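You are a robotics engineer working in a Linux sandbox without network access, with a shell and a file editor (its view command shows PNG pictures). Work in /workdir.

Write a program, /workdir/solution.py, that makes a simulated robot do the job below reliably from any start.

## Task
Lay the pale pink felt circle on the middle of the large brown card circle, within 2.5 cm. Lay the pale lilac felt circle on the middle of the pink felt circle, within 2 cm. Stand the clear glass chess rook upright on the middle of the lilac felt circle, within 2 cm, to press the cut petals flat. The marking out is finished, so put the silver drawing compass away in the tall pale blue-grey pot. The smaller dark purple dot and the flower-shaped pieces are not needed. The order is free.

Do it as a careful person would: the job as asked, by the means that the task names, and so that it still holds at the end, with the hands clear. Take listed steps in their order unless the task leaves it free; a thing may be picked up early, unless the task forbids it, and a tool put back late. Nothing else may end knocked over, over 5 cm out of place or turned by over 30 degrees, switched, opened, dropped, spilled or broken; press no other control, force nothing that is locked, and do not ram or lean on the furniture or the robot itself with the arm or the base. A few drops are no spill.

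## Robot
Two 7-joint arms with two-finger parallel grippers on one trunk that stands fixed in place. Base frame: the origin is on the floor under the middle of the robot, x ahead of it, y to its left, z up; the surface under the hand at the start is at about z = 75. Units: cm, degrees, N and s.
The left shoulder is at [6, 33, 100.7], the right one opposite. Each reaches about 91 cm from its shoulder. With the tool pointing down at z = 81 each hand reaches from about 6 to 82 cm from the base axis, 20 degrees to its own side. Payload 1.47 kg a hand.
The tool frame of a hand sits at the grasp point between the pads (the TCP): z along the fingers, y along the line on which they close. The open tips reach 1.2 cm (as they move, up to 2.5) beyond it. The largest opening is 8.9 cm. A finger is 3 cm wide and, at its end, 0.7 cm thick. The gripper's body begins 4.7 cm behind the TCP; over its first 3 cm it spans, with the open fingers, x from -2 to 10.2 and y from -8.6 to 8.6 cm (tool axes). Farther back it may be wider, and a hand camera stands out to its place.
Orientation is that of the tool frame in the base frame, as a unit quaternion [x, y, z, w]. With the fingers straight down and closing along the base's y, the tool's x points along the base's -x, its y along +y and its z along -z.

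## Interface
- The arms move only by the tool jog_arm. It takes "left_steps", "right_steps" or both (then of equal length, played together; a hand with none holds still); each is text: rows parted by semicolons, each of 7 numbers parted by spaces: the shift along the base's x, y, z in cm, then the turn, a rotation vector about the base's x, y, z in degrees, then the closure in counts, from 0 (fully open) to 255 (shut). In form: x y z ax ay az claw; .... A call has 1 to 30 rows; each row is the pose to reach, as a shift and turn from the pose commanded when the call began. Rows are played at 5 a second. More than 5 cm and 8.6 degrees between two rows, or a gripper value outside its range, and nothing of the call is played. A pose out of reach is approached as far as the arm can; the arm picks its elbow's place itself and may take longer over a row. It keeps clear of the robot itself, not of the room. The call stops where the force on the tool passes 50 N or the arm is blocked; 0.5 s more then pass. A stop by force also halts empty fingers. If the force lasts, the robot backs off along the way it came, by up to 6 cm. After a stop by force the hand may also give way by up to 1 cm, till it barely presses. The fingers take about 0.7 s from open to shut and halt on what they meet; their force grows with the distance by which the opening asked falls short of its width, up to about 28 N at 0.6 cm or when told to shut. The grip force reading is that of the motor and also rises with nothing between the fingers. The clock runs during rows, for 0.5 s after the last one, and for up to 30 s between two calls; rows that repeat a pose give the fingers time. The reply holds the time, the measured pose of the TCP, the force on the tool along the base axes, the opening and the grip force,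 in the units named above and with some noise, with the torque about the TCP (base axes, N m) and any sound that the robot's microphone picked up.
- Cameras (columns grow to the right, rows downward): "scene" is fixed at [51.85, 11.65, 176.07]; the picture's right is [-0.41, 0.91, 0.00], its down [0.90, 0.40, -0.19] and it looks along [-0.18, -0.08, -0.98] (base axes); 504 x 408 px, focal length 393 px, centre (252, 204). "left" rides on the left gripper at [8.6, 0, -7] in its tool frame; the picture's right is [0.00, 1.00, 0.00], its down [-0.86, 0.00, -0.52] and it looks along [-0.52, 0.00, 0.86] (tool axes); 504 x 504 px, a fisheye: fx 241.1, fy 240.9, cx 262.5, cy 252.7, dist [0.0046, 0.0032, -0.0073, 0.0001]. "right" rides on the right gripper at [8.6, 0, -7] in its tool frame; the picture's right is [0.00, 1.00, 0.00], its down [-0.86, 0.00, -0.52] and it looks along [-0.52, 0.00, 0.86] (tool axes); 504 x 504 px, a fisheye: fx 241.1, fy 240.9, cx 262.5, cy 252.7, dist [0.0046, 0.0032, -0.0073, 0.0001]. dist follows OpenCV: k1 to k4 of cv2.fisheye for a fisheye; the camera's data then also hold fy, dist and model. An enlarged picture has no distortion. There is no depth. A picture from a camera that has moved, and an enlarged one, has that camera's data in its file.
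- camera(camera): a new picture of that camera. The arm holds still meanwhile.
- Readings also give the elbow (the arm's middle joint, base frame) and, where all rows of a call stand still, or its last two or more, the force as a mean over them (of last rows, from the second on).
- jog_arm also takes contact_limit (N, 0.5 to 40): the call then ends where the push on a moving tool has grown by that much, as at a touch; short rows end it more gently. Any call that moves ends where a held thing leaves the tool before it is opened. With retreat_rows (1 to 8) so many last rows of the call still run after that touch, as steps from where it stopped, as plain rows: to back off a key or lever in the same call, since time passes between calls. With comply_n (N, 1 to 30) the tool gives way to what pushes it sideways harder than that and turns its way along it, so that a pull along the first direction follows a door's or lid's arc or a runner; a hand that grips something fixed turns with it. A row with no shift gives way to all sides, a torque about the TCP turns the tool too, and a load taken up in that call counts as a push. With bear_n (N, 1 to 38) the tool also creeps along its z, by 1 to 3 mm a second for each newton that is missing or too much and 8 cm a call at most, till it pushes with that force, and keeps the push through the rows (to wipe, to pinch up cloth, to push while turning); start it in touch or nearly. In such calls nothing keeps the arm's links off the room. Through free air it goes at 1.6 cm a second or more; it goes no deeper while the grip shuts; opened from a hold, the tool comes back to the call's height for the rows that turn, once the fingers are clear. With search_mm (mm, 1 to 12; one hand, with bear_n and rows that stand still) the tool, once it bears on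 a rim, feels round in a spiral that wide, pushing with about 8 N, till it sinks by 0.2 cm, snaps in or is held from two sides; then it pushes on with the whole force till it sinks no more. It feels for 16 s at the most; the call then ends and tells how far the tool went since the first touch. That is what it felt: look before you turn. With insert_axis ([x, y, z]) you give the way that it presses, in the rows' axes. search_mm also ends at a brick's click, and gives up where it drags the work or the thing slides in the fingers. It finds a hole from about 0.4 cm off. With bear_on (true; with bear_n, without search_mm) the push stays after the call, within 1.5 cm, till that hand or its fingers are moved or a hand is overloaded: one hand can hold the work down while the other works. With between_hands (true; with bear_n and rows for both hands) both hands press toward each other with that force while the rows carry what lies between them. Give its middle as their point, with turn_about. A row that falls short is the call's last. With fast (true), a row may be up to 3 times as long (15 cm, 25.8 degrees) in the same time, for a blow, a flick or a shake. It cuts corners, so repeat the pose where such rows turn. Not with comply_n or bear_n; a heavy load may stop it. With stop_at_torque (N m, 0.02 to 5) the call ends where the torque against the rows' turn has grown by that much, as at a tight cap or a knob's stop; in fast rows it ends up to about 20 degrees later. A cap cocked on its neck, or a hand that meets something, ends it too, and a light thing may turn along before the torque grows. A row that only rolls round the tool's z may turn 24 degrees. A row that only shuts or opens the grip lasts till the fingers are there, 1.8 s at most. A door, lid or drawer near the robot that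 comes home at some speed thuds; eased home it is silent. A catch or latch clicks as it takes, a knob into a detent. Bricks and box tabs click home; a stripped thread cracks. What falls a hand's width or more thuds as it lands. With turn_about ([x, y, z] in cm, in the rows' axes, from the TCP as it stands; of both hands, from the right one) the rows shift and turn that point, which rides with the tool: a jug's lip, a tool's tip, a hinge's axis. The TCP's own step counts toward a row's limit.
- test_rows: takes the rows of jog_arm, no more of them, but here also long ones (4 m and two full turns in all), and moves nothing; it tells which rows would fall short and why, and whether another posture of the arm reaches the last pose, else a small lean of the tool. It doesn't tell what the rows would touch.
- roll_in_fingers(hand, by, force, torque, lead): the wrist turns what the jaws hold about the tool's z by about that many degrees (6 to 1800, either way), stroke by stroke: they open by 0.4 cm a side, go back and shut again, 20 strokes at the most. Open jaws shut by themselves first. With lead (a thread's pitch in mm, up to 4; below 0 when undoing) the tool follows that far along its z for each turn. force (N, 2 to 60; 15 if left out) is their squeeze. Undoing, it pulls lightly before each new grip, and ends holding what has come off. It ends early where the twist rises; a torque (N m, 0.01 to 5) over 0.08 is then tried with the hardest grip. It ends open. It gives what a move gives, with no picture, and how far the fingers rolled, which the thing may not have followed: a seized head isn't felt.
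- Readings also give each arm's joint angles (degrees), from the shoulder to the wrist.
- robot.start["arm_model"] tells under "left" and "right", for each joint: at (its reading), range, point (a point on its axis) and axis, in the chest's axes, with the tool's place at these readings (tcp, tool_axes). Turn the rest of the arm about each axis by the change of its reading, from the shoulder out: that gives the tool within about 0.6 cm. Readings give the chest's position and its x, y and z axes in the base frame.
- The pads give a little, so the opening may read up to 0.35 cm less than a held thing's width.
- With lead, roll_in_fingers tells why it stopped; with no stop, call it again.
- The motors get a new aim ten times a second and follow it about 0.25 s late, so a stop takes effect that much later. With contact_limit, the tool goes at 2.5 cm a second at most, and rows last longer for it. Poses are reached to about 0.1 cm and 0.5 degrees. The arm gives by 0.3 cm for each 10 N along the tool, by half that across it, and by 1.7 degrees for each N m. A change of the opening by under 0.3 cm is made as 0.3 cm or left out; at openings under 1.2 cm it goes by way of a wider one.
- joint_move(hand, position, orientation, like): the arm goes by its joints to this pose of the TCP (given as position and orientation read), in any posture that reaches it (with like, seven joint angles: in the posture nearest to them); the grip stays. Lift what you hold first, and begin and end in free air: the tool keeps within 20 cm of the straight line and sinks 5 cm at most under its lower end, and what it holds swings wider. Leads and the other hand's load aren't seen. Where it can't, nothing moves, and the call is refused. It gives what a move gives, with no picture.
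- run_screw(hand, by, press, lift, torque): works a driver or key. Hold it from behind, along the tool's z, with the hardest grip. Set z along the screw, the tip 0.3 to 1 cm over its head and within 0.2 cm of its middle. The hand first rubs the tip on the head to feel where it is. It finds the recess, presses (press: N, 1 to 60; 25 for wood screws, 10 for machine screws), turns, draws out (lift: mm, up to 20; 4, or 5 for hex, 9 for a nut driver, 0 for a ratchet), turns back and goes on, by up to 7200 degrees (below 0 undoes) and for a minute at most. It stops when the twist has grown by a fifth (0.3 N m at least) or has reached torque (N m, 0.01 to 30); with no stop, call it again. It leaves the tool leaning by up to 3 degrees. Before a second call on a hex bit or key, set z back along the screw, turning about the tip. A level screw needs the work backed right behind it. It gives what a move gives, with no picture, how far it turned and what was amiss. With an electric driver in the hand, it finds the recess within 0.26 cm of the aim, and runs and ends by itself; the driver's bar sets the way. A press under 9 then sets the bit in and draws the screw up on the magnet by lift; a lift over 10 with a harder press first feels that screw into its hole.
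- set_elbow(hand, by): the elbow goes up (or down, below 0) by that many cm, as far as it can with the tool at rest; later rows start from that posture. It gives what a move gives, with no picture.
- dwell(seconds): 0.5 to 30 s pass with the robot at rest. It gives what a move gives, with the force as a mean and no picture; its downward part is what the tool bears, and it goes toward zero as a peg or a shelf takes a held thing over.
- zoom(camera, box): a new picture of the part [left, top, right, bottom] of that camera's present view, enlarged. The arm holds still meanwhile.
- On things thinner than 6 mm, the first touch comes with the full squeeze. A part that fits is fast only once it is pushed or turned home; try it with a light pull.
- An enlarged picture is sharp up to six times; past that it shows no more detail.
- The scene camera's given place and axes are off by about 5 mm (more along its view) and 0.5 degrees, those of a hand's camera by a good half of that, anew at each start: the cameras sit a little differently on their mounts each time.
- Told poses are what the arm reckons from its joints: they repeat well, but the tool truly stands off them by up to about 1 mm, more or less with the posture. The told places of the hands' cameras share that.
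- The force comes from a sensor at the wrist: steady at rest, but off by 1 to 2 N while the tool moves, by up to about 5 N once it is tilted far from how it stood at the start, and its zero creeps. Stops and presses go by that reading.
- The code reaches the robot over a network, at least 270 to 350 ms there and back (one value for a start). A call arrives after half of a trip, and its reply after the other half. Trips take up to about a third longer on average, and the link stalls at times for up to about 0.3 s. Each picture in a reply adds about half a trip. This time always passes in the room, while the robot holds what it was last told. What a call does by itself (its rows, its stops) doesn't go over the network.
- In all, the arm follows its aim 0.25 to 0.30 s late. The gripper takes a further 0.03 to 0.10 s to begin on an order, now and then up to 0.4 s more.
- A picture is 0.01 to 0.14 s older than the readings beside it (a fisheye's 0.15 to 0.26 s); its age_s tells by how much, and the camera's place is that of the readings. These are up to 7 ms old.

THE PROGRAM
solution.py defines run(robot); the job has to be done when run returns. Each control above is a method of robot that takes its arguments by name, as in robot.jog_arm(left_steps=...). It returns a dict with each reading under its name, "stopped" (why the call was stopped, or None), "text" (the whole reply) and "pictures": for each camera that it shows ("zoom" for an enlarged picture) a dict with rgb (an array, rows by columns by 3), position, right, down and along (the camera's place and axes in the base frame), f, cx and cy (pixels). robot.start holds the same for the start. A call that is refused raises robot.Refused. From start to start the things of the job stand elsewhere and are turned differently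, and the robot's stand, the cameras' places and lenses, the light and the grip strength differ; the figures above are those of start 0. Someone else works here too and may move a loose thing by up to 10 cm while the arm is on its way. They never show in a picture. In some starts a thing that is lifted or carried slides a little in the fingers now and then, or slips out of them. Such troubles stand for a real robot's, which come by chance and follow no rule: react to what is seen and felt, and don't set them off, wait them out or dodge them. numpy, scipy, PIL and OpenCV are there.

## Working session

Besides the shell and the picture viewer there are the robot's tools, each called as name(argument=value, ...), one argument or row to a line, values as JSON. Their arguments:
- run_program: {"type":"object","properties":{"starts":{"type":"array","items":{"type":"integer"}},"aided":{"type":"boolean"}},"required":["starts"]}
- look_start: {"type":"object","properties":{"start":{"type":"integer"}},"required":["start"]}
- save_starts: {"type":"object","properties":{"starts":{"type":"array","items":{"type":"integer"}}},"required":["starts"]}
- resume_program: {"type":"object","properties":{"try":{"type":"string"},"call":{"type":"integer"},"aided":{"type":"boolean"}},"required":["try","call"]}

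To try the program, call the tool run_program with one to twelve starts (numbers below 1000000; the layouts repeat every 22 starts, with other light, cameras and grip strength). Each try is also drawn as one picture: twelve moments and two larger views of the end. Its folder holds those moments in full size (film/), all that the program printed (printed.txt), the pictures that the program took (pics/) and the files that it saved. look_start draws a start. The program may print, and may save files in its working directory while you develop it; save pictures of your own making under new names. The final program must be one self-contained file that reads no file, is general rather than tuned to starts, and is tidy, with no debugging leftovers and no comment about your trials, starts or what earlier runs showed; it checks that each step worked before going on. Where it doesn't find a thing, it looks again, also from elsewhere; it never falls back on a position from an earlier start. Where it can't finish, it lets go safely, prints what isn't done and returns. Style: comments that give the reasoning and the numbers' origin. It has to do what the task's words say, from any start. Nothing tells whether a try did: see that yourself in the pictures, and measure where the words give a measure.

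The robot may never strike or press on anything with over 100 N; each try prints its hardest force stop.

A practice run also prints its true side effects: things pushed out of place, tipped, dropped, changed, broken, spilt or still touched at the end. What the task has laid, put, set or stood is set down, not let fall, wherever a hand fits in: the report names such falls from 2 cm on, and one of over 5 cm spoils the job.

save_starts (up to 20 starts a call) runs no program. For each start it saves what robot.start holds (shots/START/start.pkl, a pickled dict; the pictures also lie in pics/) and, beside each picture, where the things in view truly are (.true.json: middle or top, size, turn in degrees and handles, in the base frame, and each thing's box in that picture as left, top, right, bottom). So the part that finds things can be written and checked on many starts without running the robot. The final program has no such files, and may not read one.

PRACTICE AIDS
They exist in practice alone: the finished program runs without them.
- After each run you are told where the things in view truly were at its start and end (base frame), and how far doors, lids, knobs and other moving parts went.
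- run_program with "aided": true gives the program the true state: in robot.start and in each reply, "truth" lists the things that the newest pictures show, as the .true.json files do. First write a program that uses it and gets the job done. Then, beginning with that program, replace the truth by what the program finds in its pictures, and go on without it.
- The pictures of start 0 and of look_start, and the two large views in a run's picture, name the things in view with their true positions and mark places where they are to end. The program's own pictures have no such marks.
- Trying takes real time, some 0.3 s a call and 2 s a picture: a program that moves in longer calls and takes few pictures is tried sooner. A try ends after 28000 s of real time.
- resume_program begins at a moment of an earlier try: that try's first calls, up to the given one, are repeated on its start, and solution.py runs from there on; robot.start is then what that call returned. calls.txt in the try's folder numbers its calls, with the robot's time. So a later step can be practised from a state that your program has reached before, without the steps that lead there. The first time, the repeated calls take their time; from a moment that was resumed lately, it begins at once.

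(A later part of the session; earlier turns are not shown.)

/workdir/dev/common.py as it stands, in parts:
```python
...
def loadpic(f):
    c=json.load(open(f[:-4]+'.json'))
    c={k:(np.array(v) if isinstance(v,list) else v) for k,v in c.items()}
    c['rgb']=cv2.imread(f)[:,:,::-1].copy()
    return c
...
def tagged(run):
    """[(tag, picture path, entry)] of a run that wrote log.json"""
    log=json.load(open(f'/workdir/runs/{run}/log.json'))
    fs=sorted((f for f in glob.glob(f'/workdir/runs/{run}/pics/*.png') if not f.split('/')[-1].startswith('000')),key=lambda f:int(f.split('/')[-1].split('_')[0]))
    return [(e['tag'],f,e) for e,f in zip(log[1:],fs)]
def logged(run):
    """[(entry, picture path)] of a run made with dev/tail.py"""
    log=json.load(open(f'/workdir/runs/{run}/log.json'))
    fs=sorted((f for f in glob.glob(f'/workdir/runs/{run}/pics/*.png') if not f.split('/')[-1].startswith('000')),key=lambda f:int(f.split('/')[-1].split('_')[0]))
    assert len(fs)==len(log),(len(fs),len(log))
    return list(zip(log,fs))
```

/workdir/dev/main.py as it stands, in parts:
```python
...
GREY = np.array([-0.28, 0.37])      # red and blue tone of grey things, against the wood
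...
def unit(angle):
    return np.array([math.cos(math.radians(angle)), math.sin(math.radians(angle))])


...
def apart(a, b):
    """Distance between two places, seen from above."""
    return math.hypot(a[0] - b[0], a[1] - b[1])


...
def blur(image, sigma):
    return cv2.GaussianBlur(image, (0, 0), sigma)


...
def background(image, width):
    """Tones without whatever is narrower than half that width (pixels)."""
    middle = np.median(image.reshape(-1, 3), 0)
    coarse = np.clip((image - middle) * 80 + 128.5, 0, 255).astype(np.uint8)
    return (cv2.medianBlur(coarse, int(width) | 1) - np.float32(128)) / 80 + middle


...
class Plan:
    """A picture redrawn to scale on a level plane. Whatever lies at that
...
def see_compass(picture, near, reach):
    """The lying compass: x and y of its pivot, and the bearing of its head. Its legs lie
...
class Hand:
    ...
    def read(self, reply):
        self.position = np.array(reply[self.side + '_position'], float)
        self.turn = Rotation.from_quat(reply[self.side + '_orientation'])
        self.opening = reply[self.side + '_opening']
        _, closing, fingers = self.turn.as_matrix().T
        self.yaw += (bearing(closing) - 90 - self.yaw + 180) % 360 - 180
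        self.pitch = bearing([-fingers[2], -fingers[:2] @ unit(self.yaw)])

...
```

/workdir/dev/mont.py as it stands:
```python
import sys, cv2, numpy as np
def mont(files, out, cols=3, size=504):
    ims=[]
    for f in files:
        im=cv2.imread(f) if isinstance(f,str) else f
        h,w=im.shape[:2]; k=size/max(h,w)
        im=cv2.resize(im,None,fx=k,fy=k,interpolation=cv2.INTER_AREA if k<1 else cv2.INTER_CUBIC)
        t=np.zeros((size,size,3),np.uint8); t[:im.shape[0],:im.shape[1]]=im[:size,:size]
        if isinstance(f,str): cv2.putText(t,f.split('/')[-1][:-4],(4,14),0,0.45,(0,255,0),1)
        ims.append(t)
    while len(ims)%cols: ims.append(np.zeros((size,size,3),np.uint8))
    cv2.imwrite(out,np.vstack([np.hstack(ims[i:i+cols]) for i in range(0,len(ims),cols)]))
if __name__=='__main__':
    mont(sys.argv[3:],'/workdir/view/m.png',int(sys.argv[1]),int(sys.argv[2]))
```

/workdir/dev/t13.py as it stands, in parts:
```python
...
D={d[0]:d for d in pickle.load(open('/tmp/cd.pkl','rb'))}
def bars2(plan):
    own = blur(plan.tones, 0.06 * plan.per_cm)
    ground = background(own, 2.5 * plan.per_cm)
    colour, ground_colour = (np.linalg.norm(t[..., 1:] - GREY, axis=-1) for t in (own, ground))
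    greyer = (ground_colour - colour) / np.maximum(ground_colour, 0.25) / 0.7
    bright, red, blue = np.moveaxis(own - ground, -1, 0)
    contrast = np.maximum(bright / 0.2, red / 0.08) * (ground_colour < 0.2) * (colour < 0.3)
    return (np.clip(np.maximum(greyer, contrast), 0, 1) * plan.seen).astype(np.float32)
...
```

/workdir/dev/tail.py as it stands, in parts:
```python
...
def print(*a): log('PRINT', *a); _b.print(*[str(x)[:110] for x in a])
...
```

run_program(
  starts=[1106,1111,1113,1119],
  aided=true,
)

```text
start 1106: the program ran to its end; ended at 618 s after 331 calls; force stops 0; side effects: none; picture: runs/019_start1106/film.png
truly, at the start (base frame, cm): pink felt circle middle [35.0, -17.5, 75.1], its own corners [[32.9, -15.4, 75.1], [32.9, -19.6, 75.1], [37.1, -19.6, 75.1], [37.1, -15.4, 75.1]], 100% lying open; large card circle middle [54.0, -16.0, 75.0], its own corners [[48.3, -10.3, 75.0], [48.3, -21.7, 75.0], [59.7, -21.7, 75.0], [59.7, -10.3, 75.0]], 100% lying open; lilac felt circle middle [35.0, -24.5, 75.1], its own corners [[32.9, -22.4, 75.1], [32.9, -26.6, 75.1], [37.1, -26.6, 75.1], [37.1, -22.4, 75.1]], 100% lying open; glass chess rook middle [45.1, -0.3, 77.8], turned -146.0 degrees; drawing compass middle [32.7, -7.6, 75.4], turned 127.0 degrees; pencil pot middle [64.0, 16.0, 79.7], turned -90.0 degrees; cutting mat middle [44.6, 20.6, 75.1], turned -90.0 degrees; medium card circle middle [50.5, 14.3, 75.3], its own corners [[48.3, 16.5, 75.3], [48.3, 12.2, 75.3], [52.7, 12.2, 75.3], [52.7, 16.5, 75.3]], 100% lying open; short pencil middle [49.5, 24.5, 75.7], turned -78.0 degrees; small card circle middle [54.6, 8.9, 75.3], its own corners [[53.2, 10.3, 75.3], [53.2, 7.5, 75.3], [55.9, 7.5, 75.3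], [55.9, 10.3, 75.3]], 100% lying open; lilac felt sheet middle [36.4, 26.4, 75.4], its own corners [[26.8, 37.4, 75.3], [24.7, 15.8, 75.1], [45.6, 13.3, 75.4], [44.8, 39.8, 75.4]], 100% lying open; small white felt dot middle [41.5, -18.5, 75.1], its own corners [[40.1, -17.1, 75.1], [40.1, -19.9, 75.1], [42.9, -19.9, 75.1], [42.9, -17.1, 75.1]], 100% lying open; wooden stuffing stick middle [58.5, 5.2, 75.9], turned -108.0 degrees; light felt leaf middle [41.5, -27.1, 75.1], its own corners [[40.2, -24.6, 75.1], [40.8, -28.4, 75.1], [42.8, -29.5, 75.1], [42.2, -25.6, 75.1]], 100% lying open; glue gun switch middle [35.0, -48.0, 87.6], slid to 0.0 (shut 0.0, open 1.2); dark felt leaf middle [46.2, -31.6, 75.1], its own corners [[43.5, -30.2, 75.1], [44.6, -32.3, 75.1], [48.5, -32.8, 75.1], [47.4, -30.7, 75.1]], 100% lying open
truly, at the end (base frame, cm): pink felt circle middle [53.8, -16.3, 75.3], its own corners [[51.7, -14.3, 75.7], [51.7, -18.4, 75.2], [55.9, -18.3, 75.3], [55.9, -14.2, 75.3]], 100% lying open; large card circle middle [53.9, -16.1, 75.0], its own corners [[48.2, -10.3, 75.0], [48.1, -21.8, 75.0], [59.6, -21.8, 75.0], [59.6, -10.3, 75.0]], 100% lying open; lilac felt circle middle [53.5, -16.6, 75.5], its own corners [[51.4, -14.6, 75.8], [51.5, -18.6, 75.7], [55.7, -18.6, 75.7], [55.6, -14.4, 75.5]], 100% lying open; glass chess rook middle [53.8, -16.6, 77.9], turned -144.0 degrees; drawing compass middle [66.4, 11.0, 78.3], turned 44.0 degrees; pencil pot middle [64.0, 16.0, 79.7], turned -90.0 degrees; glue gun switch middle [35.0, -48.0, 87.6], slid to 0.0 (shut 0.0, open 1.2); glue stick middle [35.0, -54.6, 85.7], slid to 0.0 (shut 0.0, open 6.8); cordless glue gun middle [35.0, -45.9, 81.1], turned -90.0 degrees; pink felt sheet middle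 [37.2, 37.8, 75.4], its own corners [[25.8, 46.0, 75.1], [24.6, 32.8, 75.1], [44.0, 25.4, 75.5], [47.0, 52.1, 75.2]], 100% lying open; pink felt flower middle [28.0, -37.0, 75.1], its own corners [[26.3, -34.7, 75.1], [25.2, -37.9, 75.1], [30.8, -37.9, 75.1], [29.7, -34.7, 75.1]], 100% lying open; coral felt flower middle [33.8, -31.8, 75.1], its own corners [[32.1, -29.5, 75.1], [31.0, -32.7, 75.1], [36.6, -32.7, 75.1], [35.5, -29.5, 75.1]], 100% lying open; small purple felt dot middle [27.0, -31.0, 75.1], its own corners [[25.6, -29.6, 75.1], [25.6, -32.4, 75.1], [28.4, -32.4, 75.1], [28.4, -29.6, 75.1]], 100% lying open; lilac felt sheet middle [36.4, 26.4, 75.4], its own corners [[26.8, 37.4, 75.3], [24.7, 15.8, 75.1], [45.6, 13.3, 75.4], [44.8, 39.8, 75.4]], 100% lying open; light felt leaf middle [41.5, -27.1, 75.1], its own corners [[40.2, -24.6, 75.1], [40.8, -28.4, 75.1], [42.8, -29.5, 75.1], [42.2, -25.6, 75.1]], 100% lying open; dark felt leaf middle [46.2, -31.6, 75.1], its own corners [[43.5, -30.2, 75.1], [44.6, -32.3, 75.1], [48.5, -32.8, 75.1], [47.4, -30.7, 75.1]], 100% lying open
truly, parts that move: glue gun switch slides from 0 (shut) to 12 (open) mm: 0 at the start, 0 to 0 on the way, 0 at the end; compass leg turns from 8 (shut) to 90 (open) degrees: 48.1 at the start, 41.6 to 48.1 on the way, 45.5 at the end; doll ear turns from -60 (shut) to 60 (open) degrees: 0.1 at the start, 0.1 to 0.1 on the way, 0.1 at the end; glue stick slides from 0 (shut) to 68 (open) mm: 0 at the start, 0 to 0 on the way, 0 at the end; glue gun trigger slides from 0 (shut) to 12 (open) mm: -0 at the start, -0 to -0 on the way, -0 at the end; doll leg turns from -12 (shut) to 85 (open) degrees: -0 at the start, -0 to -0 on the way, -0 at the end
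Trouble: the fingers stand 0.00 cm apart: no proper hold on the compass
Trouble: the left hand was stopped: stopped in row 3 (left hand): the held thing left the tool; the commanded pose is n
Trouble: the compass has touched something on its way into the pot
Trouble: the fingers stand 0.08 cm apart: no proper hold on the compass
Trouble: the compass is nowhere to be seen
Trouble: the left hand cannot reach [ 26. -16.  95.]
Not done: the compass is not in the pot.

start 1111: the program ran to its end; ended at 300 s after 154 calls; force stops 0; side effects: none; picture: runs/019_start1111/film.png
truly, at the start (base frame, cm): pink felt circle middle [35.0, -17.5, 75.1], its own corners [[32.9, -15.4, 75.1], [32.9, -19.6, 75.1], [37.1, -19.6, 75.1], [37.1, -15.4, 75.1]], 100% lying open; large card circle middle [54.0, -16.0, 75.0], its own corners [[48.3, -10.3, 75.0], [48.3, -21.7, 75.0], [59.7, -21.7, 75.0], [59.7, -10.3, 75.0]], 100% lying open; lilac felt circle middle [35.0, -24.5, 75.1], its own corners [[32.9, -22.4, 75.1], [32.9, -26.6, 75.1], [37.1, -26.6, 75.1], [37.1, -22.4, 75.1]], 100% lying open; glass chess rook middle [40.9, 5.1, 77.8], turned -65.0 degrees; drawing compass middle [30.7, -7.9, 75.4], turned -150.0 degrees; pencil pot middle [64.0, 16.0, 79.7], turned -90.0 degrees; small white felt dot middle [41.5, -18.5, 75.1], its own corners [[40.1, -17.1, 75.1], [40.1, -19.9, 75.1], [42.9, -19.9, 75.1], [42.9, -17.1, 75.1]], 100% lying open; light felt leaf middle [41.5, -27.1, 75.1], its own corners [[40.2, -24.6, 75.1], [40.8, -28.4, 75.1], [42.8, -29.5, 75.1], [42.2, -25.6, 75.1]], 100% lying open; compass leg middle [28.0, -5.4, 75.5], turned to 48.1 degrees (shut 8.0, open 90.0); glue gun switch middle [35.0, -48.0, 87.6], slid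 to 0.0 (shut 0.0, open 1.2); coral felt flower middle [33.8, -31.8, 75.1], its own corners [[32.1, -29.5, 75.1], [31.0, -32.7, 75.1], [36.6, -32.7, 75.1], [35.5, -29.5, 75.1]], 100% lying open; small purple felt dot middle [27.0, -31.0, 75.1], its own corners [[25.6, -29.6, 75.1], [25.6, -32.4, 75.1], [28.4, -32.4, 75.1], [28.4, -29.6, 75.1]], 100% lying open; dark felt leaf middle [46.2, -31.6, 75.1], its own corners [[43.5, -30.2, 75.1], [44.6, -32.3, 75.1], [48.5, -32.8, 75.1], [47.4, -30.7, 75.1]], 100% lying open; pink felt flower middle [28.0, -37.0, 75.1], its own corners [[26.3, -34.7, 75.1], [25.2, -37.9, 75.1], [30.8, -37.9, 75.1], [29.7, -34.7, 75.1]], 100% lying open; cutting mat middle [44.6, 20.6, 75.1], turned -90.0 degrees; medium card circle middle [50.5, 14.3, 75.3], its own corners [[48.3, 16.5, 75.3], [48.3, 12.2, 75.3], [52.7, 12.2, 75.3], [52.7, 16.5, 75.3]], 100% lying open
truly, at the end (base frame, cm): pink felt circle middle [53.8, -16.1, 75.3], its own corners [[51.7, -14.0, 75.7], [51.6, -18.1, 75.4], [55.8, -18.2, 75.6], [55.9, -14.1, 75.2]], 100% lying open; large card circle middle [53.9, -16.0, 75.0], its own corners [[48.2, -10.2, 75.0], [48.1, -21.7, 75.0], [59.6, -21.7, 75.0], [59.7, -10.3, 75.0]], 100% lying open; lilac felt circle middle [53.8, -16.1, 75.5], its own corners [[51.7, -14.1, 75.9], [51.7, -18.1, 75.6], [55.9, -18.1, 75.8], [55.9, -14.0, 75.4]], 100% lying open; glass chess rook middle [54.0, -16.1, 77.9], turned -66.0 degrees; drawing compass middle [66.3, 16.4, 80.6], turned -5.0 degrees; pencil pot middle [64.0, 16.0, 79.7], turned -90.0 degrees; glue gun switch middle [35.0, -48.0, 87.6], slid to 0.0 (shut 0.0, open 1.2); glue stick middle [35.0, -54.6, 85.7], slid to 0.0 (shut 0.0, open 6.8); cordless glue gun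 middle [35.0, -45.9, 81.1], turned -90.0 degrees; pink felt sheet middle [37.2, 37.8, 75.4], its own corners [[25.8, 46.0, 75.1], [24.6, 32.8, 75.1], [44.0, 25.4, 75.5], [47.0, 52.1, 75.2]], 100% lying open; pink felt flower middle [28.0, -37.0, 75.1], its own corners [[26.3, -34.7, 75.1], [25.2, -37.9, 75.1], [30.8, -37.9, 75.1], [29.7, -34.7, 75.1]], 100% lying open; coral felt flower middle [33.8, -31.8, 75.1], its own corners [[32.1, -29.5, 75.1], [31.0, -32.7, 75.1], [36.6, -32.7, 75.1], [35.5, -29.5, 75.1]], 100% lying open; small purple felt dot middle [27.0, -31.0, 75.1], its own corners [[25.6, -29.6, 75.1], [25.6, -32.4, 75.1], [28.4, -32.4, 75.1], [28.4, -29.6, 75.1]], 100% lying open; lilac felt sheet middle [36.4, 26.4, 75.4], its own corners [[26.8, 37.4, 75.3], [24.7, 15.8, 75.1], [45.6, 13.3, 75.4], [44.8, 39.8, 75.4]], 100% lying open; light felt leaf middle [41.5, -27.1, 75.1], its own corners [[40.2, -24.6, 75.1], [40.8, -28.4, 75.1], [42.8, -29.5, 75.1], [42.2, -25.6, 75.1]], 100% lying open; dark felt leaf middle [46.2, -31.6, 75.1], its own corners [[43.5, -30.2, 75.1], [44.6, -32.3, 75.1], [48.5, -32.8, 75.1], [47.4, -30.7, 75.1]], 100% lying open
truly, parts that move: compass leg turns from 8 (shut) to 90 (open) degrees: 48.1 at the start, 8.1 to 48.1 on the way, 8.1 at the end; glue gun switch slides from 0 (shut) to 12 (open) mm: 0 at the start, 0 to 0 on the way, 0 at the end; doll ear turns from -60 (shut) to 60 (open) degrees: 0.1 at the start, 0.1 to 0.1 on the way, 0.1 at the end; doll leg turns from -12 (shut) to 85 (open) degrees: -0 at the start, -0 to -0 on the way, -0 at the end; glue stick slides from 0 (shut) to 68 (open) mm: 0 at the start, 0 to 0 on the way, 0 at the end; glue gun trigger slides from 0 (shut) to 12 (open) mm: -0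 at the start, -0 to -0 on the way, -0 at the end
Done: the stack is built, and the compass is in the pot.

start 1113: the program ran to its end; ended at 308 s after 159 calls; force stops 0; side effects: none; picture: runs/019_start1113/film.png
truly, at the start (base frame, cm): pink felt circle middle [40.0, -17.5, 75.1], its own corners [[37.9, -15.4, 75.1], [37.9, -19.6, 75.1], [42.1, -19.6, 75.1], [42.1, -15.4, 75.1]], 100% lying open; large card circle middle [59.0, -16.0, 75.0], its own corners [[53.3, -10.3, 75.0], [53.3, -21.7, 75.0], [64.7, -21.7, 75.0], [64.7, -10.3, 75.0]], 100% lying open; lilac felt circle middle [40.0, -24.5, 75.1], its own corners [[37.9, -22.4, 75.1], [37.9, -26.6, 75.1], [42.1, -26.6, 75.1], [42.1, -22.4, 75.1]], 100% lying open; glass chess rook middle [35.0, 3.5, 77.8], turned 21.0 degrees; drawing compass middle [37.5, -7.7, 75.4], turned -54.0 degrees; pencil pot middle [69.0, 16.0, 79.7], turned -90.0 degrees; small white felt dot middle [46.5, -18.5, 75.1], its own corners [[45.1, -17.1, 75.1], [45.1, -19.9, 75.1], [47.9, -19.9, 75.1], [47.9, -17.1, 75.1]], 100% lying open; light felt leaf middle [46.5, -27.1, 75.1], its own corners [[45.2, -24.6, 75.1], [45.8, -28.4, 75.1], [47.8, -29.5, 75.1], [47.2, -25.6, 75.1]], 100% lying open; coral felt flower middle [38.8, -31.8, 75.1], its own corners [[37.1, -29.5, 75.1], [36.0, -32.7, 75.1], [41.6, -32.7, 75.1], [40.5, -29.5, 75.1]], 100% lying open; compass leg middle [35.3, -10.6, 75.3], turned to 48.1 degrees (shut 8.0, open 90.0); glue gun switch middle [40.0, -48.0, 87.6], slid to 0.0 (shut 0.0, open 1.2); small purple felt dot middle [32.0, -31.0, 75.1], its own corners [[30.6, -29.6, 75.1], [30.6, -32.4, 75.1], [33.4, -32.4, 75.1], [33.4, -29.6, 75.1]], 100% lying open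; dark felt leaf middle [51.2, -31.6, 75.1], its own corners [[48.5, -30.2, 75.1], [49.6, -32.3, 75.1], [53.5, -32.8, 75.1], [52.4, -30.7, 75.1]], 100% lying open; glue gun trigger middle [40.0, -46.2, 82.1], slid to -0.0 (shut 0.0, open 1.2); pink felt flower middle [33.0, -37.0, 75.1], its own corners [[31.3, -34.7, 75.1], [30.2, -37.9, 75.1], [35.8, -37.9, 75.1], [34.7, -34.7, 75.1]], 100% lying open; cordless glue gun middle [40.0, -45.9, 81.1], turned -90.0 degrees
truly, at the end (base frame, cm): pink felt circle middle [58.7, -16.2, 75.3], its own corners [[56.6, -14.2, 75.5], [56.6, -18.3, 75.4], [60.8, -18.2, 75.6], [60.8, -14.2, 75.3]], 100% lying open; large card circle middle [58.8, -15.8, 75.0], its own corners [[53.2, -9.9, 75.0], [53.0, -21.4, 75.0], [64.4, -21.6, 75.0], [64.7, -10.2, 75.0]], 100% lying open; lilac felt circle middle [58.6, -16.2, 75.5], its own corners [[56.3, -14.3, 75.8], [56.6, -18.3, 75.6], [60.8, -18.0, 75.9], [60.5, -14.0, 75.7]], 100% lying open; glass chess rook middle [58.4, -16.1, 77.9], turned 22.0 degrees; drawing compass middle [71.6, 16.7, 80.7], turned -89.0 degrees; pencil pot middle [69.0, 16.0, 79.7], turned -90.0 degrees; glue gun switch middle [40.0, -48.0, 87.6], slid to 0.0 (shut 0.0, open 1.2); glue stick middle [40.0, -54.6, 85.7], slid to 0.0 (shut 0.0, open 6.8); cordless glue gun middle [40.0, -45.9, 81.1], turned -90.0 degrees; pink felt flower middle [33.0, -37.0, 75.1], its own corners [[31.3, -34.7, 75.1], [30.2, -37.9, 75.1], [35.8, -37.9, 75.1], [34.7, -34.7, 75.1]], 100% lying open; small purple felt dot middle [32.0, -31.0, 75.1], its own corners [[30.6, -29.6, 75.1], [30.6, -32.4, 75.1], [33.4, -32.4, 75.1], [33.4, -29.6, 75.1]], 100% lying open; pink felt sheet middle [42.2, 37.8, 75.4], its own corners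 [[30.8, 46.0, 75.1], [29.6, 32.8, 75.1], [49.0, 25.4, 75.5], [52.0, 52.1, 75.2]], 100% lying open; coral felt flower middle [38.8, -31.8, 75.1], its own corners [[37.1, -29.5, 75.1], [36.0, -32.7, 75.1], [41.6, -32.7, 75.1], [40.5, -29.5, 75.1]], 100% lying open; lilac felt sheet middle [41.4, 26.4, 75.4], its own corners [[31.8, 37.4, 75.3], [29.7, 15.8, 75.1], [50.6, 13.3, 75.4], [49.8, 39.8, 75.4]], 100% lying open; light felt leaf middle [46.5, -27.1, 75.1], its own corners [[45.2, -24.6, 75.1], [45.8, -28.4, 75.1], [47.8, -29.5, 75.1], [47.2, -25.6, 75.1]], 100% lying open; dark felt leaf middle [51.2, -31.6, 75.1], its own corners [[48.5, -30.2, 75.1], [49.6, -32.3, 75.1], [53.5, -32.8, 75.1], [52.4, -30.7, 75.1]], 100% lying open
truly, parts that move: compass leg turns from 8 (shut) to 90 (open) degrees: 48.1 at the start, 17.9 to 48.1 on the way, 17.9 at the end; glue gun switch slides from 0 (shut) to 12 (open) mm: 0 at the start, 0 to 0 on the way, 0 at the end; glue gun trigger slides from 0 (shut) to 12 (open) mm: -0 at the start, -0 to -0 on the way, -0 at the end; glue stick slides from 0 (shut) to 68 (open) mm: 0 at the start, 0 to 0 on the way, 0 at the end
Done: the stack is built, and the compass is in the pot.

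start 1119: the program ran to its end; ended at 322 s after 163 calls; force stops 0; side effects: none; picture: runs/019_start1119/film.png
truly, at the start (base frame, cm): pink felt circle middle [35.0, -7.5, 75.1], its own corners [[32.9, -5.4, 75.1], [32.9, -9.6, 75.1], [37.1, -9.6, 75.1], [37.1, -5.4, 75.1]], 100% lying open; large card circle middle [54.0, -6.0, 75.0], its own corners [[48.3, -0.3, 75.0], [48.3, -11.7, 75.0], [59.7, -11.7, 75.0], [59.7, -0.3, 75.0]], 100% lying open; lilac felt circle middle [35.0, -14.5, 75.1], its own corners [[32.9, -12.4, 75.1], [32.9, -16.6, 75.1], [37.1, -16.6, 75.1], [37.1, -12.4, 75.1]], 100% lying open; glass chess rook middle [34.9, 19.1, 77.8], turned 159.0 degrees; drawing compass middle [35.1, -2.0, 75.4], turned -9.0 degrees; pencil pot middle [64.0, 26.0, 79.7], turned -90.0 degrees; light felt leaf middle [41.5, -17.0, 75.1], its own corners [[40.2, -14.5, 75.1], [40.8, -18.4, 75.1], [42.8, -19.5, 75.1], [42.2, -15.6, 75.1]], 100% lying open; glue gun switch middle [35.0, -38.0, 87.6], slid to 0.0 (shut 0.0, open 1.2); small white felt dot middle [41.5, -8.5, 75.1], its own corners [[40.1, -7.1, 75.1], [40.1, -9.9, 75.1], [42.9, -9.9, 75.1], [42.9, -7.1, 75.1]], 100% lying open; dark felt leaf middle [46.2, -21.6, 75.1], its own corners [[43.5, -20.2, 75.1], [44.6, -22.3, 75.1], [48.5, -22.8, 75.1], [47.4, -20.7, 75.1]], 100% lying open; compass leg middle [35.6, -5.6, 75.4], turned to 48.1 degrees (shut 8.0, open 90.0); coral felt flower middle [33.8, -21.8, 75.1], its own corners [[32.1, -19.5, 75.1], [31.0, -22.7, 75.1], [36.6, -22.7, 75.1], [35.5, -19.5, 75.1]], 100% lying open; glue gun trigger middle [35.0, -36.2, 82.1], slid to -0.0 (shut 0.0, open 1.2); cordless glue gun middle [35.0, -35.9, 81.1], turned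 -90.0 degrees; small purple felt dot middle [27.0, -21.0, 75.1], its own corners [[25.6, -19.6, 75.1], [25.6, -22.4, 75.1], [28.4, -22.4, 75.1], [28.4, -19.6, 75.1]], 100% lying open; medium card circle middle [50.5, 24.3, 75.3], its own corners [[48.3, 26.5, 75.3], [48.3, 22.2, 75.3], [52.7, 22.2, 75.3], [52.7, 26.5, 75.3]], 100% lying open
truly, at the end (base frame, cm): pink felt circle middle [53.2, -6.0, 75.3], its own corners [[50.9, -4.2, 75.6], [51.4, -8.3, 75.2], [55.6, -7.8, 75.5], [55.1, -3.7, 75.2]], 100% lying open; large card circle middle [53.6, -6.1, 75.0], its own corners [[47.9, -0.4, 75.0], [47.9, -11.8, 75.0], [59.4, -11.8, 75.0], [59.3, -0.3, 75.0]], 100% lying open; lilac felt circle middle [53.2, -6.0, 75.5], its own corners [[51.0, -4.1, 75.7], [51.2, -8.2, 75.5], [55.3, -7.9, 75.9], [55.2, -3.8, 75.5]], 100% lying open; glass chess rook middle [53.2, -5.9, 77.9], turned 160.0 degrees; drawing compass middle [65.8, 26.6, 80.5], turned -58.0 degrees; pencil pot middle [64.0, 26.0, 79.7], turned -90.0 degrees; glue gun switch middle [35.0, -38.0, 87.6], slid to 0.0 (shut 0.0, open 1.2); glue stick middle [35.0, -44.6, 85.7], slid to 0.0 (shut 0.0, open 6.8); cordless glue gun middle [35.0, -35.9, 81.1], turned -90.0 degrees; work light switch middle [35.6, -66.4, 98.4], turned to 14.0 degrees (shut -14.0, open 14.0); lilac felt sheet middle [36.4, 36.4, 75.4], its own corners [[26.8, 47.4, 75.3], [24.7, 25.8, 75.1], [45.6, 23.3, 75.4], [44.8, 49.8, 75.4]], 100% lying open; pink felt sheet middle [37.2, 47.8, 75.4], its own corners [[25.7, 56.0, 75.1], [24.6, 42.8, 75.1], [44.0, 35.4, 75.5], [47.0, 62.1, 75.2]], 100% lying open; pink felt flower middle [28.0, -27.0, 75.1], its own corners [[26.3, -24.7, 75.1], [25.2, -27.9, 75.1], [30.8, -27.9,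 75.1], [29.7, -24.7, 75.1]], 100% lying open; cutting mat middle [44.6, 30.6, 75.1], turned -90.0 degrees; chalk pencil middle [48.0, -48.0, 75.4], turned -76.0 degrees; short pencil middle [49.5, 34.5, 75.7], turned -78.0 degrees
truly, parts that move: glue gun switch slides from 0 (shut) to 12 (open) mm: 0 at the start, 0 to 0 on the way, 0 at the end; compass leg turns from 8 (shut) to 90 (open) degrees: 48.1 at the start, 16.6 to 48.1 on the way, 16.6 at the end; glue gun trigger slides from 0 (shut) to 12 (open) mm: -0 at the start, -0 to -0 on the way, -0 at the end; glue stick slides from 0 (shut) to 68 (open) mm: 0 at the start, 0 to 0 on the way, 0 at the end; work light switch turns from -14 (shut) to 14 (open) degrees: 14 at the start, 14 to 14 on the way, 14 at the end
Done: the stack is built, and the compass is in the pot.
```

```bash
cd /workdir; awk '/SEE compass/{f=1} f' runs/019_start1106/out.txt | head -90 | sed 's/np.float[0-9]*//g; s/ J \[.*ez [0-9.]*//; s/\([0-9]\.[0-9][0-9]\)[0-9]*/\1/g' | cut -c1-150
```

```text
    0 SEE compass pic 28 [ 30.55  -4.85 158.5 ] score 0.80 err [-0.04 -0.05] true [30.6 -4.8]
   66    #29 l [28.6 -0.7 94.6] o 4.84 F [0.6, -0.5, 0.4]   
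   71    #30 l [31. -5. 91.] o 4.84 F [0.8, -0.3, -0.3]   
    0 SEE compass pic 32 [ 30.7   -4.75 158.5 ] score 0.78 err [0.11 0.05] true [30.6 -4.8]
   76    #33 l [31.1 -4.9 84. ] o 4.84 F [0.1, -0.1, 0.0]   
    0 SEE compass pic 35 [ 30.85  -4.8  158.5 ] score 0.78 err [0.26 0.  ] true [30.6 -4.8]
   81    #36 l [31.1 -4.9 78.9] o 4.84 F [0.3, 0.0, 0.4] {'contact_limit': 4}  
   84    #37 l [31.1 -4.9 77.6] o 4.84 F [0.5, -0.2, 0.5] {'contact_limit': 2} stopped in row 10 (left hand): the force on the tool changed by as much
   85    #38 l [31.1 -4.9 77.8] o 4.84 F [0.7, -0.3, -0.1]   
   94    #39 l [31.2 -5.1 78.3] o 0.0 F [0.0, 0.3, 9.3]   
   94 PRINT Trouble: the fingers stand 0.00 cm apart: no proper hold on the compass
   95    #40 l [31.2 -5.1 78.3] o 0.0 F [-0.1, 0.2, 9.1]   
   97    #41 l [31.  -4.9 82.4] o 0.0 F [0.0, -0.1, 0.1]  stopped in row 3 (left hand): the held thing left the tool; the commanded pose is now the me
   97 PRINT Trouble: the left hand was stopped: stopped in row 3 (left hand): the held thing left the tool; the commanded pose is now the measured one
   99    #42 l [31.1 -4.9 91. ] o 0.0 F [0.4, -0.4, 0.1]   
  104    #43 l [55.8 13.7 94. ] o 8.88 F [0.8, -0.5, -0.3]   
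  106    #44 l [60.4 17.  94.7] o 8.88 F [0.6, -0.6, 0.9]   
    0 SEE pot pic 45 [64.16 15.94] score 0.87 err [ 0.16 -0.06] true [64. 16.]
    0 FN pot_is_filled False 0.0 {'centre': [32.8, -7.6, 75.4], 'tilt': 1, 'foot_top_z': [74.8, 75.9]}
  110    #48 l [28.5 -1.5 94.6] o 8.88 F [0.7, -0.5, 0.6]   
    0 SEE compass pic 50 [ 30.6  -4.9 158.5] score 0.79 err [0.05 0.02] true [30.6 -4.9]
  114    #51 l [28.5 -1.4 94.6] o 4.8 F [0.7, 0.0, 0.0]   
  119    #52 l [31.1 -5.1 91.1] o 4.8 F [0.3, 0.0, 0.1]   
    0 SEE compass pic 54 [ 30.65  -4.9  160.  ] score 0.78 err [0.1  0.02] true [30.6 -4.9]
  123    #55 l [31.1 -5.1 83.9] o 4.8 F [0.4, -0.2, -0.1]   
    0 SEE compass pic 57 [ 30.6  -4.7 158.5] score 0.77 err [0.05 0.22] true [30.6 -4.9]
  128    #58 l [31.1 -5.  78.8] o 4.8 F [0.4, -0.4, 0.3] {'contact_limit': 4}  
  131    #59 l [31.1 -5.1 77.6] o 4.84 F [0.2, -0.3, 0.8] {'contact_limit': 2} stopped in row 11 (left hand): the force on the tool changed by as much
  132    #60 l [31.1 -5.1 77.8] o 4.8 F [0.1, -0.2, 0.3]   
  141    #61 l [31.1 -5.2 78. ] o 1.16 F [1.0, -0.2, 4.9]   
  142    #62 l [31.1 -5.  80.8] o 1.16 F [0.5, 0.2, 0.2]   
  144    #63 l [31.1 -5.  89. ] o 1.16 F [0.6, 0.0, 0.1]   
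  149    #64 l [51.7 15.8 92.4] o 1.16 F [0.3, -0.1, 0.3]   
  151    #65 l [54.7 18.8 93. ] o 1.16 F [0.3, 0.1, 0.1]   
    0 SEE pot pic 66 [64.1  15.97] score 0.78 err [ 0.1  -0.03] true [64. 16.]
  153    #67 l [46.8 21.  93. ] o 1.16 F [0.3, 0.3, -0.3]   
  158    #68 r [ 49.   -8.6 104.2] o 8.88 F [0.4, 0.3, -1.1]   
  162    #71 l [64.2 16.  96.3] o 1.16 F [-0.3, -1.1, 0.9]   
    0 FN see_held_compass ((16.5), (1.0)) ((0.56), (0.15)) {'centre': [65.9, 17.3, 92.9], 'tilt': 67, 'foot_top_z': [87.9, 97.9]}
    0 FN deepest_fit (52, (-0.80), (85.99)) ((0.56), (0.15)) {'centre': [65.9, 17.3, 92.9], 'tilt': 67, 'foot_top_z': [87.9, 97.9]}
  168    #74 l [65.6 15.5 96. ] o 1.16 F [-0.5, -0.6, 0.8]   
  172    #75 l [64.4 15.9 90.5] o 0.0 F [-0.4, -0.8, 1.5] {'contact_limit': 2} stopped in row 15 (left hand): the held thing left the tool; the comman
  172 PRINT Trouble: the compass has touched something on its way into the pot
  174    #76 l [64.4 15.9 90.5] o 0.0 F [-0.4, -1.0, 1.3]   
  178    #77 r [ 32.  -40.1 108. ] o 8.88 F [-0.3, -0.6, 0.1]   
  179    #78 l [60.4 17.  94.6] o 8.88 F [0.0, -0.1, 0.9]   
    0 SEE pot pic 79 [64.16 15.93] score 0.86 err [ 0.16 -0.07] true [64. 16.]
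    0 FN pot_is_filled False 0.0 {'centre': [66.3, 11.0, 78.3], 'tilt': 90, 'foot_top_z': [73.6, 83.1]}
  182    #82 l [61.8 16.7 94.6] o 8.88 F [0.6, -0.4, 0.7]   
    0 SEE compass pic 84 [67.1  11.51 20.  ] score 0.47 err [-1.76 -1.88] true [68.9 13.4]
  186    #85 l [61.8 16.6 94.6] o 4.8 F [0.6, -0.1, 0.5]   
  188    #86 l [66.6 11.4 91. ] o 4.8 F [0.5, 0.1, 0.5]   
    0 SEE compass pic 88 None score 0.42 err None true [68.9 13.4]
  192    #89 l [61.8 16.6 94.6] o 8.88 F [0.5, -0.1, 0.3]   
    0 SEE compass pic 91 [67.1  11.51 20.  ] score 0.47 err [-1.76 -1.88] true [68.9 13.4]
  196    #92 l [61.9 16.6 94.7] o 4.88 F [0.7, 0.0, 0.4]   
  198    #93 l [66.6 11.3 91. ] o 4.88 F [0.5, -0.1, 0.3]   
    0 SEE compass pic 95 None score 0.41 err None true [68.9 13.4]
  203    #96 l [58.3 11.6 94.6] o 8.88 F [0.3, -0.1, 0.5]   
    0 SEE compass pic 98 [ 60.75   5.4  246.5 ] score 0.50 err [-8.11 -7.99] true [68.9 13.4]
  207    #99 l [58.4 11.5 94.6] o 4.88 F [0.3, -0.1, 0.5]   
  210    #100 l [61.  6. 91.] o 4.84 F [0.2, -0.2, -0.1]   
    0 SEE compass pic 102 [ 60.8   5.8 246.5] score 0.50 err [-8.06 -7.59] true [68.9 13.4]
  214    #103 l [60.9  6.1 84. ] o 4.88 F [0.3, 0.6, 0.1]   
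    0 SEE compass pic 105 [ 60.8   5.7 246.5] score 0.52 err [-8.06 -7.69] true [68.9 13.4]
  219    #106 l [60.9  6.2 78.8] o 4.84 F [0.0, -0.2, -0.3] {'contact_limit': 4}  
  220    #107 l [60.9  6.2 78.6] o 4.84 F [0.6, 0.3, -0.2] {'contact_limit': 2} stopped in row 4 (left hand): the force on the tool changed by as much
  222    #108 l [60.9  6.2 78.9] o 4.88 F [0.5, 0.1, -0.2]   
  236    #109 l [61.   6.1 79. ] o 0.08 F [1.4, -0.1, 2.7]   
  236 PRINT Trouble: the fingers stand 0.08 cm apart: no proper hold on the compass
  238    #110 l [61.   6.1 79. ] o 0.08 F [1.4, -0.1, 2.5]   
  240    #111 l [60.9  6.1 90.9] o 0.0 F [0.0, -0.2, 0.1]   
  244    #112 l [60.4 17.1 94.6] o 8.88 F [0.5, 0.2, 0.8]   
    0 SEE pot pic 113 [64.14 15.95] score 0.86 err [ 0.14 -0.05] true [64. 16.]
    0 FN pot_is_filled False 0.0 {'centre': [66.4, 11.0, 78.3], 'tilt': 90, 'foot_top_z': [73.6, 83.1]}
  247    #116 l [57.3  7.5 94.6] o 8.88 F [0.7, -0.4, 0.0]   
    0 SEE compass pic 118 None score 0.35 err None true [68.9 13.4]
  250    #119 l [63.3 11.3 94.7] o 8.88 F [0.2, -0.3, 0.4]   
    0 SEE compass pic 121 None score 0.40 err None true [68.9 13.4]
  254    #122 l [48.5 12.  94.6] o 8.88 F [0.4, 0.3, -0.3]   
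    0 SEE compass pic 124 None score 0.34 err None true [68.9 13.4]
  258    #125 l [63.6 -3.  94.7] o 8.88 F [0.6, -0.3, 0.6]   
    0 SEE compass pic 127 None score 0.35 err None true [68.9 13.4]
  261    #128 l [49.  -2.4 94.6] o 8.88 F [0.1, -0.5, 0.2]   
    0 SEE compass pic 130 None score 0.32 err None true [68.9 13.4]
  266    #131 l [63.2 25.4 94.7] o 8.88 F [0.3, -0.5, 0.2]   
    0 SEE compass pic 133 None score 0.44 err None true [68.9 13.4]
  270    #134 l [48.1 25.7 94.6] o 8.88 F [-0.3, -0.3, 0.4]   
    0 SEE compass pic 136 None score 0.41 err None true [68.9 13.4]
  274    #137 l [33.1 12.8 95. ] o 8.88 F [0.2, -0.4, 0.1]   
```

```bash
cd /workdir; for r in runs/01[23689]*; do python3 - $r <<'E'
import sys,re
L=open(sys.argv[1]+'/out.txt').read().split('\n')
for i,l in enumerate(L):
    if re.search(r' l \[.* o 4\.[78].*contact_limit\': 2} stopped',l):
        g=lambda l:re.search(r'\[(.*?)\] o (\S+) F (\[.*?\])',l).groups()
        print(sys.argv[1][5:],g(l)[0],'|',g(L[i+1])[0].split()[-1],'|',g(L[i+2])[0].split()[-1],*g(L[i+2])[1:])
E
done; python3 - <<'E'
import sys; sys.path.insert(0,'/workdir/dev')
from common import *; from mont import mont
L={e['n']:f for e,f in logged('019_start1106')}
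mont([L[n] for n in (35,57,73,84,91,105)],'/workdir/view/m.png',3,440)
E
```

```text
012_start14 58.   1.  77.3 | 77.6 | 77.6 1.29 [0.4, -0.2, -0.3]
012_start2 23.3  3.2 77.3 | 77.6 | 77.6 1.22 [-0.1, 0.1, 0.0]
013_start20  33.9 -19.8  77.3 | 77.6 | 77.5 1.27 [-0.1, -0.3, -0.1]
013_start21  26.  -15.8  77.4 | 77.6 | 77.6 1.29 [-0.1, 0.1, -0.3]
013_start4 27.7 -7.4 77.4 | 77.6 | 77.6 1.29 [0.1, -0.2, -0.3]
013_start7  34.  -10.9  77.3 | 77.5 | 77.5 1.25 [0.3, 0.3, -0.2]
016_start1005 45.  -8.2 77.3 | 77.6 | 77.5 1.28 [0.1, 0.1, 0.2]
016_start1009 38.  -2.9 77.4 | 77.6 | 77.6 1.28 [0.3, 0.1, 0.1]
016_start1017 36.1 -0.6 77.3 | 77.5 | 77.5 1.28 [-0.3, 0.1, 0.0]
016_start7  34.  -10.8  77.3 | 77.6 | 77.5 1.25 [0.2, 0.1, -0.1]
018_start10  30.3 -19.4  77.3 | 77.5 | 77.5 1.24 [-0.2, 0.3, 0.4]
018_start12  31.1 -10.2  77.3 | 77.6 | 77.5 1.28 [0.0, -0.2, 0.3]
018_start12 37.4 -5.7 77.4 | 77.6 | 77.6 1.28 [0.3, 0.1, 0.1]
018_start5 36.3 -0.6 77.3 | 77.5 | 77.5 1.28 [0.1, 0.0, 0.3]
019_start1106 31.1 -4.9 77.6 | 77.8 | 78.3 0.0 [0.0, 0.3, 9.3]
019_start1106 31.1 -5.1 77.6 | 77.8 | 78. 1.16 [1.0, -0.2, 4.9]
019_start1106 60.9  6.2 78.6 | 78.9 | 79. 0.08 [1.4, -0.1, 2.7]
019_start1111 28.  -8.9 77.3 | 77.5 | 77.5 1.29 [-0.2, 0.2, 0.0]
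019_start1113  38.8 -10.6  77.3 | 77.6 | 77.5 1.23 [0.0, 0.2, -0.3]
019_start1119 38.  -2.9 77.3 | 77.5 | 77.5 1.27 [0.4, 0.1, -0.1]
```

View /workdir/view/m.png

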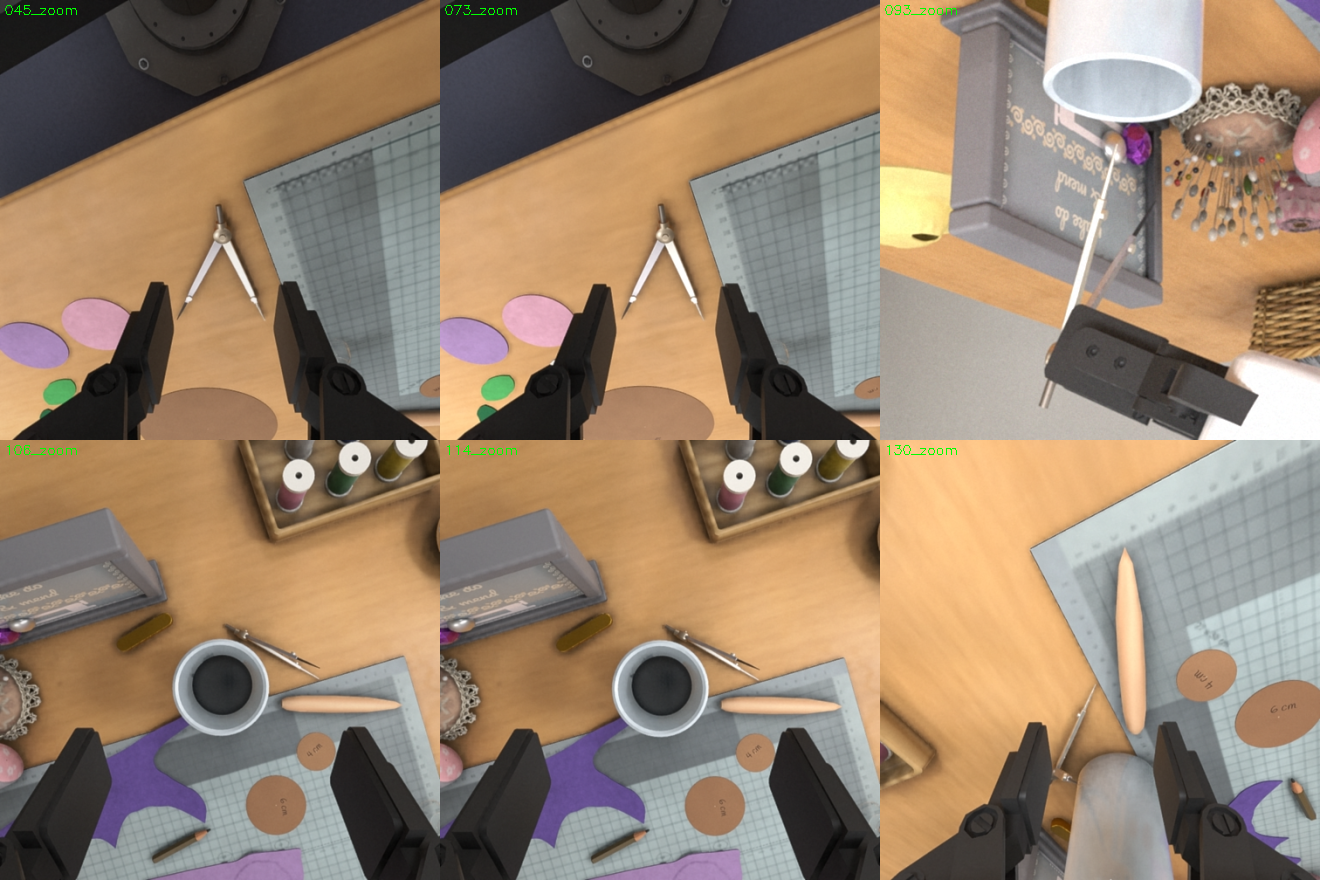

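```bash
cd /workdir/dev; cat > t18.py <<'E'
from common import *; from mont import mont
import main as M, glob, sys
ims=[]
for r in sorted(sum((glob.glob('/workdir/runs/'+a+'*') for a in sys.argv[1:]),[])):
    run=r.split('/')[-1]
    L=[(e,f) for e,f in logged(run) if e['tag']=='pot_is_filled']
    if not L: continue
    e,f=L[-1]; T=e['truth']
    if 'drawing compass' not in T or T['drawing compass']['centre'][2]<79: continue
    c=T['drawing compass']; pot=np.array([*T['pencil pot']['centre'][:2],0]); p=loadpic(f); l=T.get('compass leg')
    s=''
    if l:
        piv=np.array(l['pivot'])-pot; d=np.array(l['centre'])-l['pivot']; d/=np.linalg.norm(d)
        s='pivot %s point %s now %s'%(piv.round(1),(piv+8.9*d).round(1),l['now'])
    print(run,(np.array(c['centre'])-pot).round(1),'%.1f'%M.apart(c['centre'],pot),c['tilt'],s)
    im=p['rgb'][:,:,::-1].copy(); cv2.putText(im,run[4:],(5,25),0,.9,(0,255,255),2); ims.append(im)
mont(ims,'/workdir/view/m.png',min(6,len(ims)),260)
E
python3 t18.py 019; grep -h "FN see_held\|FN deepest" ../runs/019*111[139]/out.txt | sed 's/np.float[0-9]*//g; s/\([0-9]\.[0-9][0-9]\)[0-9]*/\1/g' | cut -c7-130; python3 - <<'E'
from t13 import *
import glob
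# tones of the mat and of the compass's legs
for name,p,near,reach,t in D.values():
    if t is None or t['centre'][2]>76.5 or reach<5: continue
    piv=np.array(t['centre'][:2])+3.5*unit(t['yaw'])
    if abs(piv-near).max()>6: continue
    M.silver_bars=bars2; o=M.see_compass(p,piv,2)
    if o is None: continue
    pl=M.Plan(p,o[:2],0,16,75.5,10); own=blur(pl.tones,.6); b=bars2(pl)
    d=pl.xy-o[:2]; on=(b>.8)&(np.linalg.norm(d,axis=-1)<7)&(d@unit(o[2])<0)&(abs(d@unit(o[2]+90))<.55*-(d@unit(o[2])))
    g=background(own,25); mat=(np.linalg.norm(g[...,1:]-GREY,axis=-1)<.2)&pl.seen&(g[...,0]>-.8)&(g[...,1]<-.22)
    print(name,'leg red',np.percentile(own[on][:,1],[15,50,85]).round(2),'blue',np.percentile(own[on][:,2],[15,50,85]).round(2),'| mat',np.percentile(own[mat][:,1],[15,50,85]).round(2) if mat.sum()>300 else '',np.median(own[mat][:,2]).round(2) if mat.sum()>300 else '')
E
```

```text
019_start1111 [ 2.3  0.4 80.6] 2.3 91 pivot [ 2.5  0.4 84.1] point [-0.5  0.8 75.7] now 8.1
019_start1113 [ 2.6  0.7 80.7] 2.7 78 pivot [ 2.5 -0.3 84.1] point [-0.5 -0.1 75.7] now 17.9
019_start1119 [ 1.8  0.6 80.5] 1.9 68 pivot [ 2.5 -0.7 83.7] point [-1.4 -0.5 75.7] now 16.6
FN see_held_compass ((-4.5), (0.25)) ((0.73), (0.30)) {'centre': [65.1, 16.5, 93.1], 'tilt': 65, 'foot_top_z': [88.0, 98.2]}
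FN deepest_fit (70, (-0.80), (85.69)) ((0.73), (0.30)) {'centre': [65.1, 16.5, 93.1], 'tilt': 65, 'foot_top_z': [88.0, 98.2]
FN see_held_compass ((-4.5), (-0.25)) ((0.87), (0.45)) {'centre': [70.1, 16.7, 92.7], 'tilt': 66, 'foot_top_z': [87.6, 97.8]
FN deepest_fit (68, (-0.60), (85.49)) ((0.87), (0.45)) {'centre': [70.1, 16.7, 92.7], 'tilt': 66, 'foot_top_z': [87.6, 97.8]
FN see_held_compass ((1.5), (0.5)) ((1.06), (-0.44)) {'centre': [64.7, 27.0, 92.9], 'tilt': 66, 'foot_top_z': [87.8, 98.0]}
FN deepest_fit (64, (-0.70), (85.59)) ((1.06), (-0.44)) {'centre': [64.7, 27.0, 92.9], 'tilt': 66, 'foot_top_z': [87.8, 98.0
start14/30 leg red [-0.23 -0.22 -0.17] blue [0.28 0.33 0.39] | mat [-0.33 -0.31 -0.3 ] 0.38
start2/28 leg red [-0.25 -0.24 -0.2 ] blue [0.28 0.33 0.38] | mat [-0.33 -0.27 -0.25] 0.38
start20/28 leg red [-0.24 -0.21 -0.18] blue [0.31 0.35 0.39] | mat [-0.26 -0.25 -0.24] 0.34
start21/28 leg red [-0.2  -0.18 -0.16] blue [0.27 0.3  0.34] | mat [-0.34 -0.33 -0.28] 0.38
start4/28 leg red [-0.21 -0.18 -0.16] blue [0.29 0.31 0.35] | mat [-0.32 -0.31 -0.24] 0.39
start7/30 leg red [-0.23 -0.2  -0.16] blue [0.29 0.32 0.35] | mat [-0.34 -0.31 -0.27] 0.38
start1005/28 leg red [-0.26 -0.24 -0.19] blue [0.3  0.36 0.42] | mat [-0.32 -0.3  -0.29] 0.37
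start1017/30 leg red [-0.23 -0.2  -0.15] blue [0.32 0.35 0.4 ] | mat [-0.29 -0.28 -0.28] 0.36
start7/32 leg red [-0.23 -0.21 -0.17] blue [0.29 0.31 0.37] | mat [-0.33 -0.31 -0.27] 0.37
start10/49 leg red [-0.23 -0.21 -0.17] blue [0.3  0.33 0.38] | mat [-0.24 -0.24 -0.23] 0.33
start10/74 leg red [-0.24 -0.23 -0.21] blue [0.31 0.33 0.37] | mat [-0.33 -0.32 -0.3 ] 0.37
start12/32 leg red [-0.26 -0.24 -0.19] blue [0.29 0.34 0.4 ] | mat [-0.32 -0.29 -0.25] 0.39
start5/28 leg red [-0.24 -0.21 -0.16] blue [0.28 0.33 0.39] | mat [-0.32 -0.31 -0.26] 0.38
start5/53 leg red [-0.26 -0.25 -0.24] blue [0.33 0.34 0.4 ] | mat [-0.34 -0.32 -0.3 ] 0.37
start5/56 leg red [-0.27 -0.25 -0.24] blue [0.33 0.34 0.39] | mat [-0.34 -0.32 -0.3 ] 0.37
start5/105 leg red [-0.26 -0.24 -0.2 ] blue [0.3  0.33 0.37] | mat [-0.34 -0.32 -0.31] 0.37
start5/196 leg red [-0.26 -0.24 -0.22] blue [0.31 0.33 0.38] | mat [-0.34 -0.32 -0.3 ] 0.37
```

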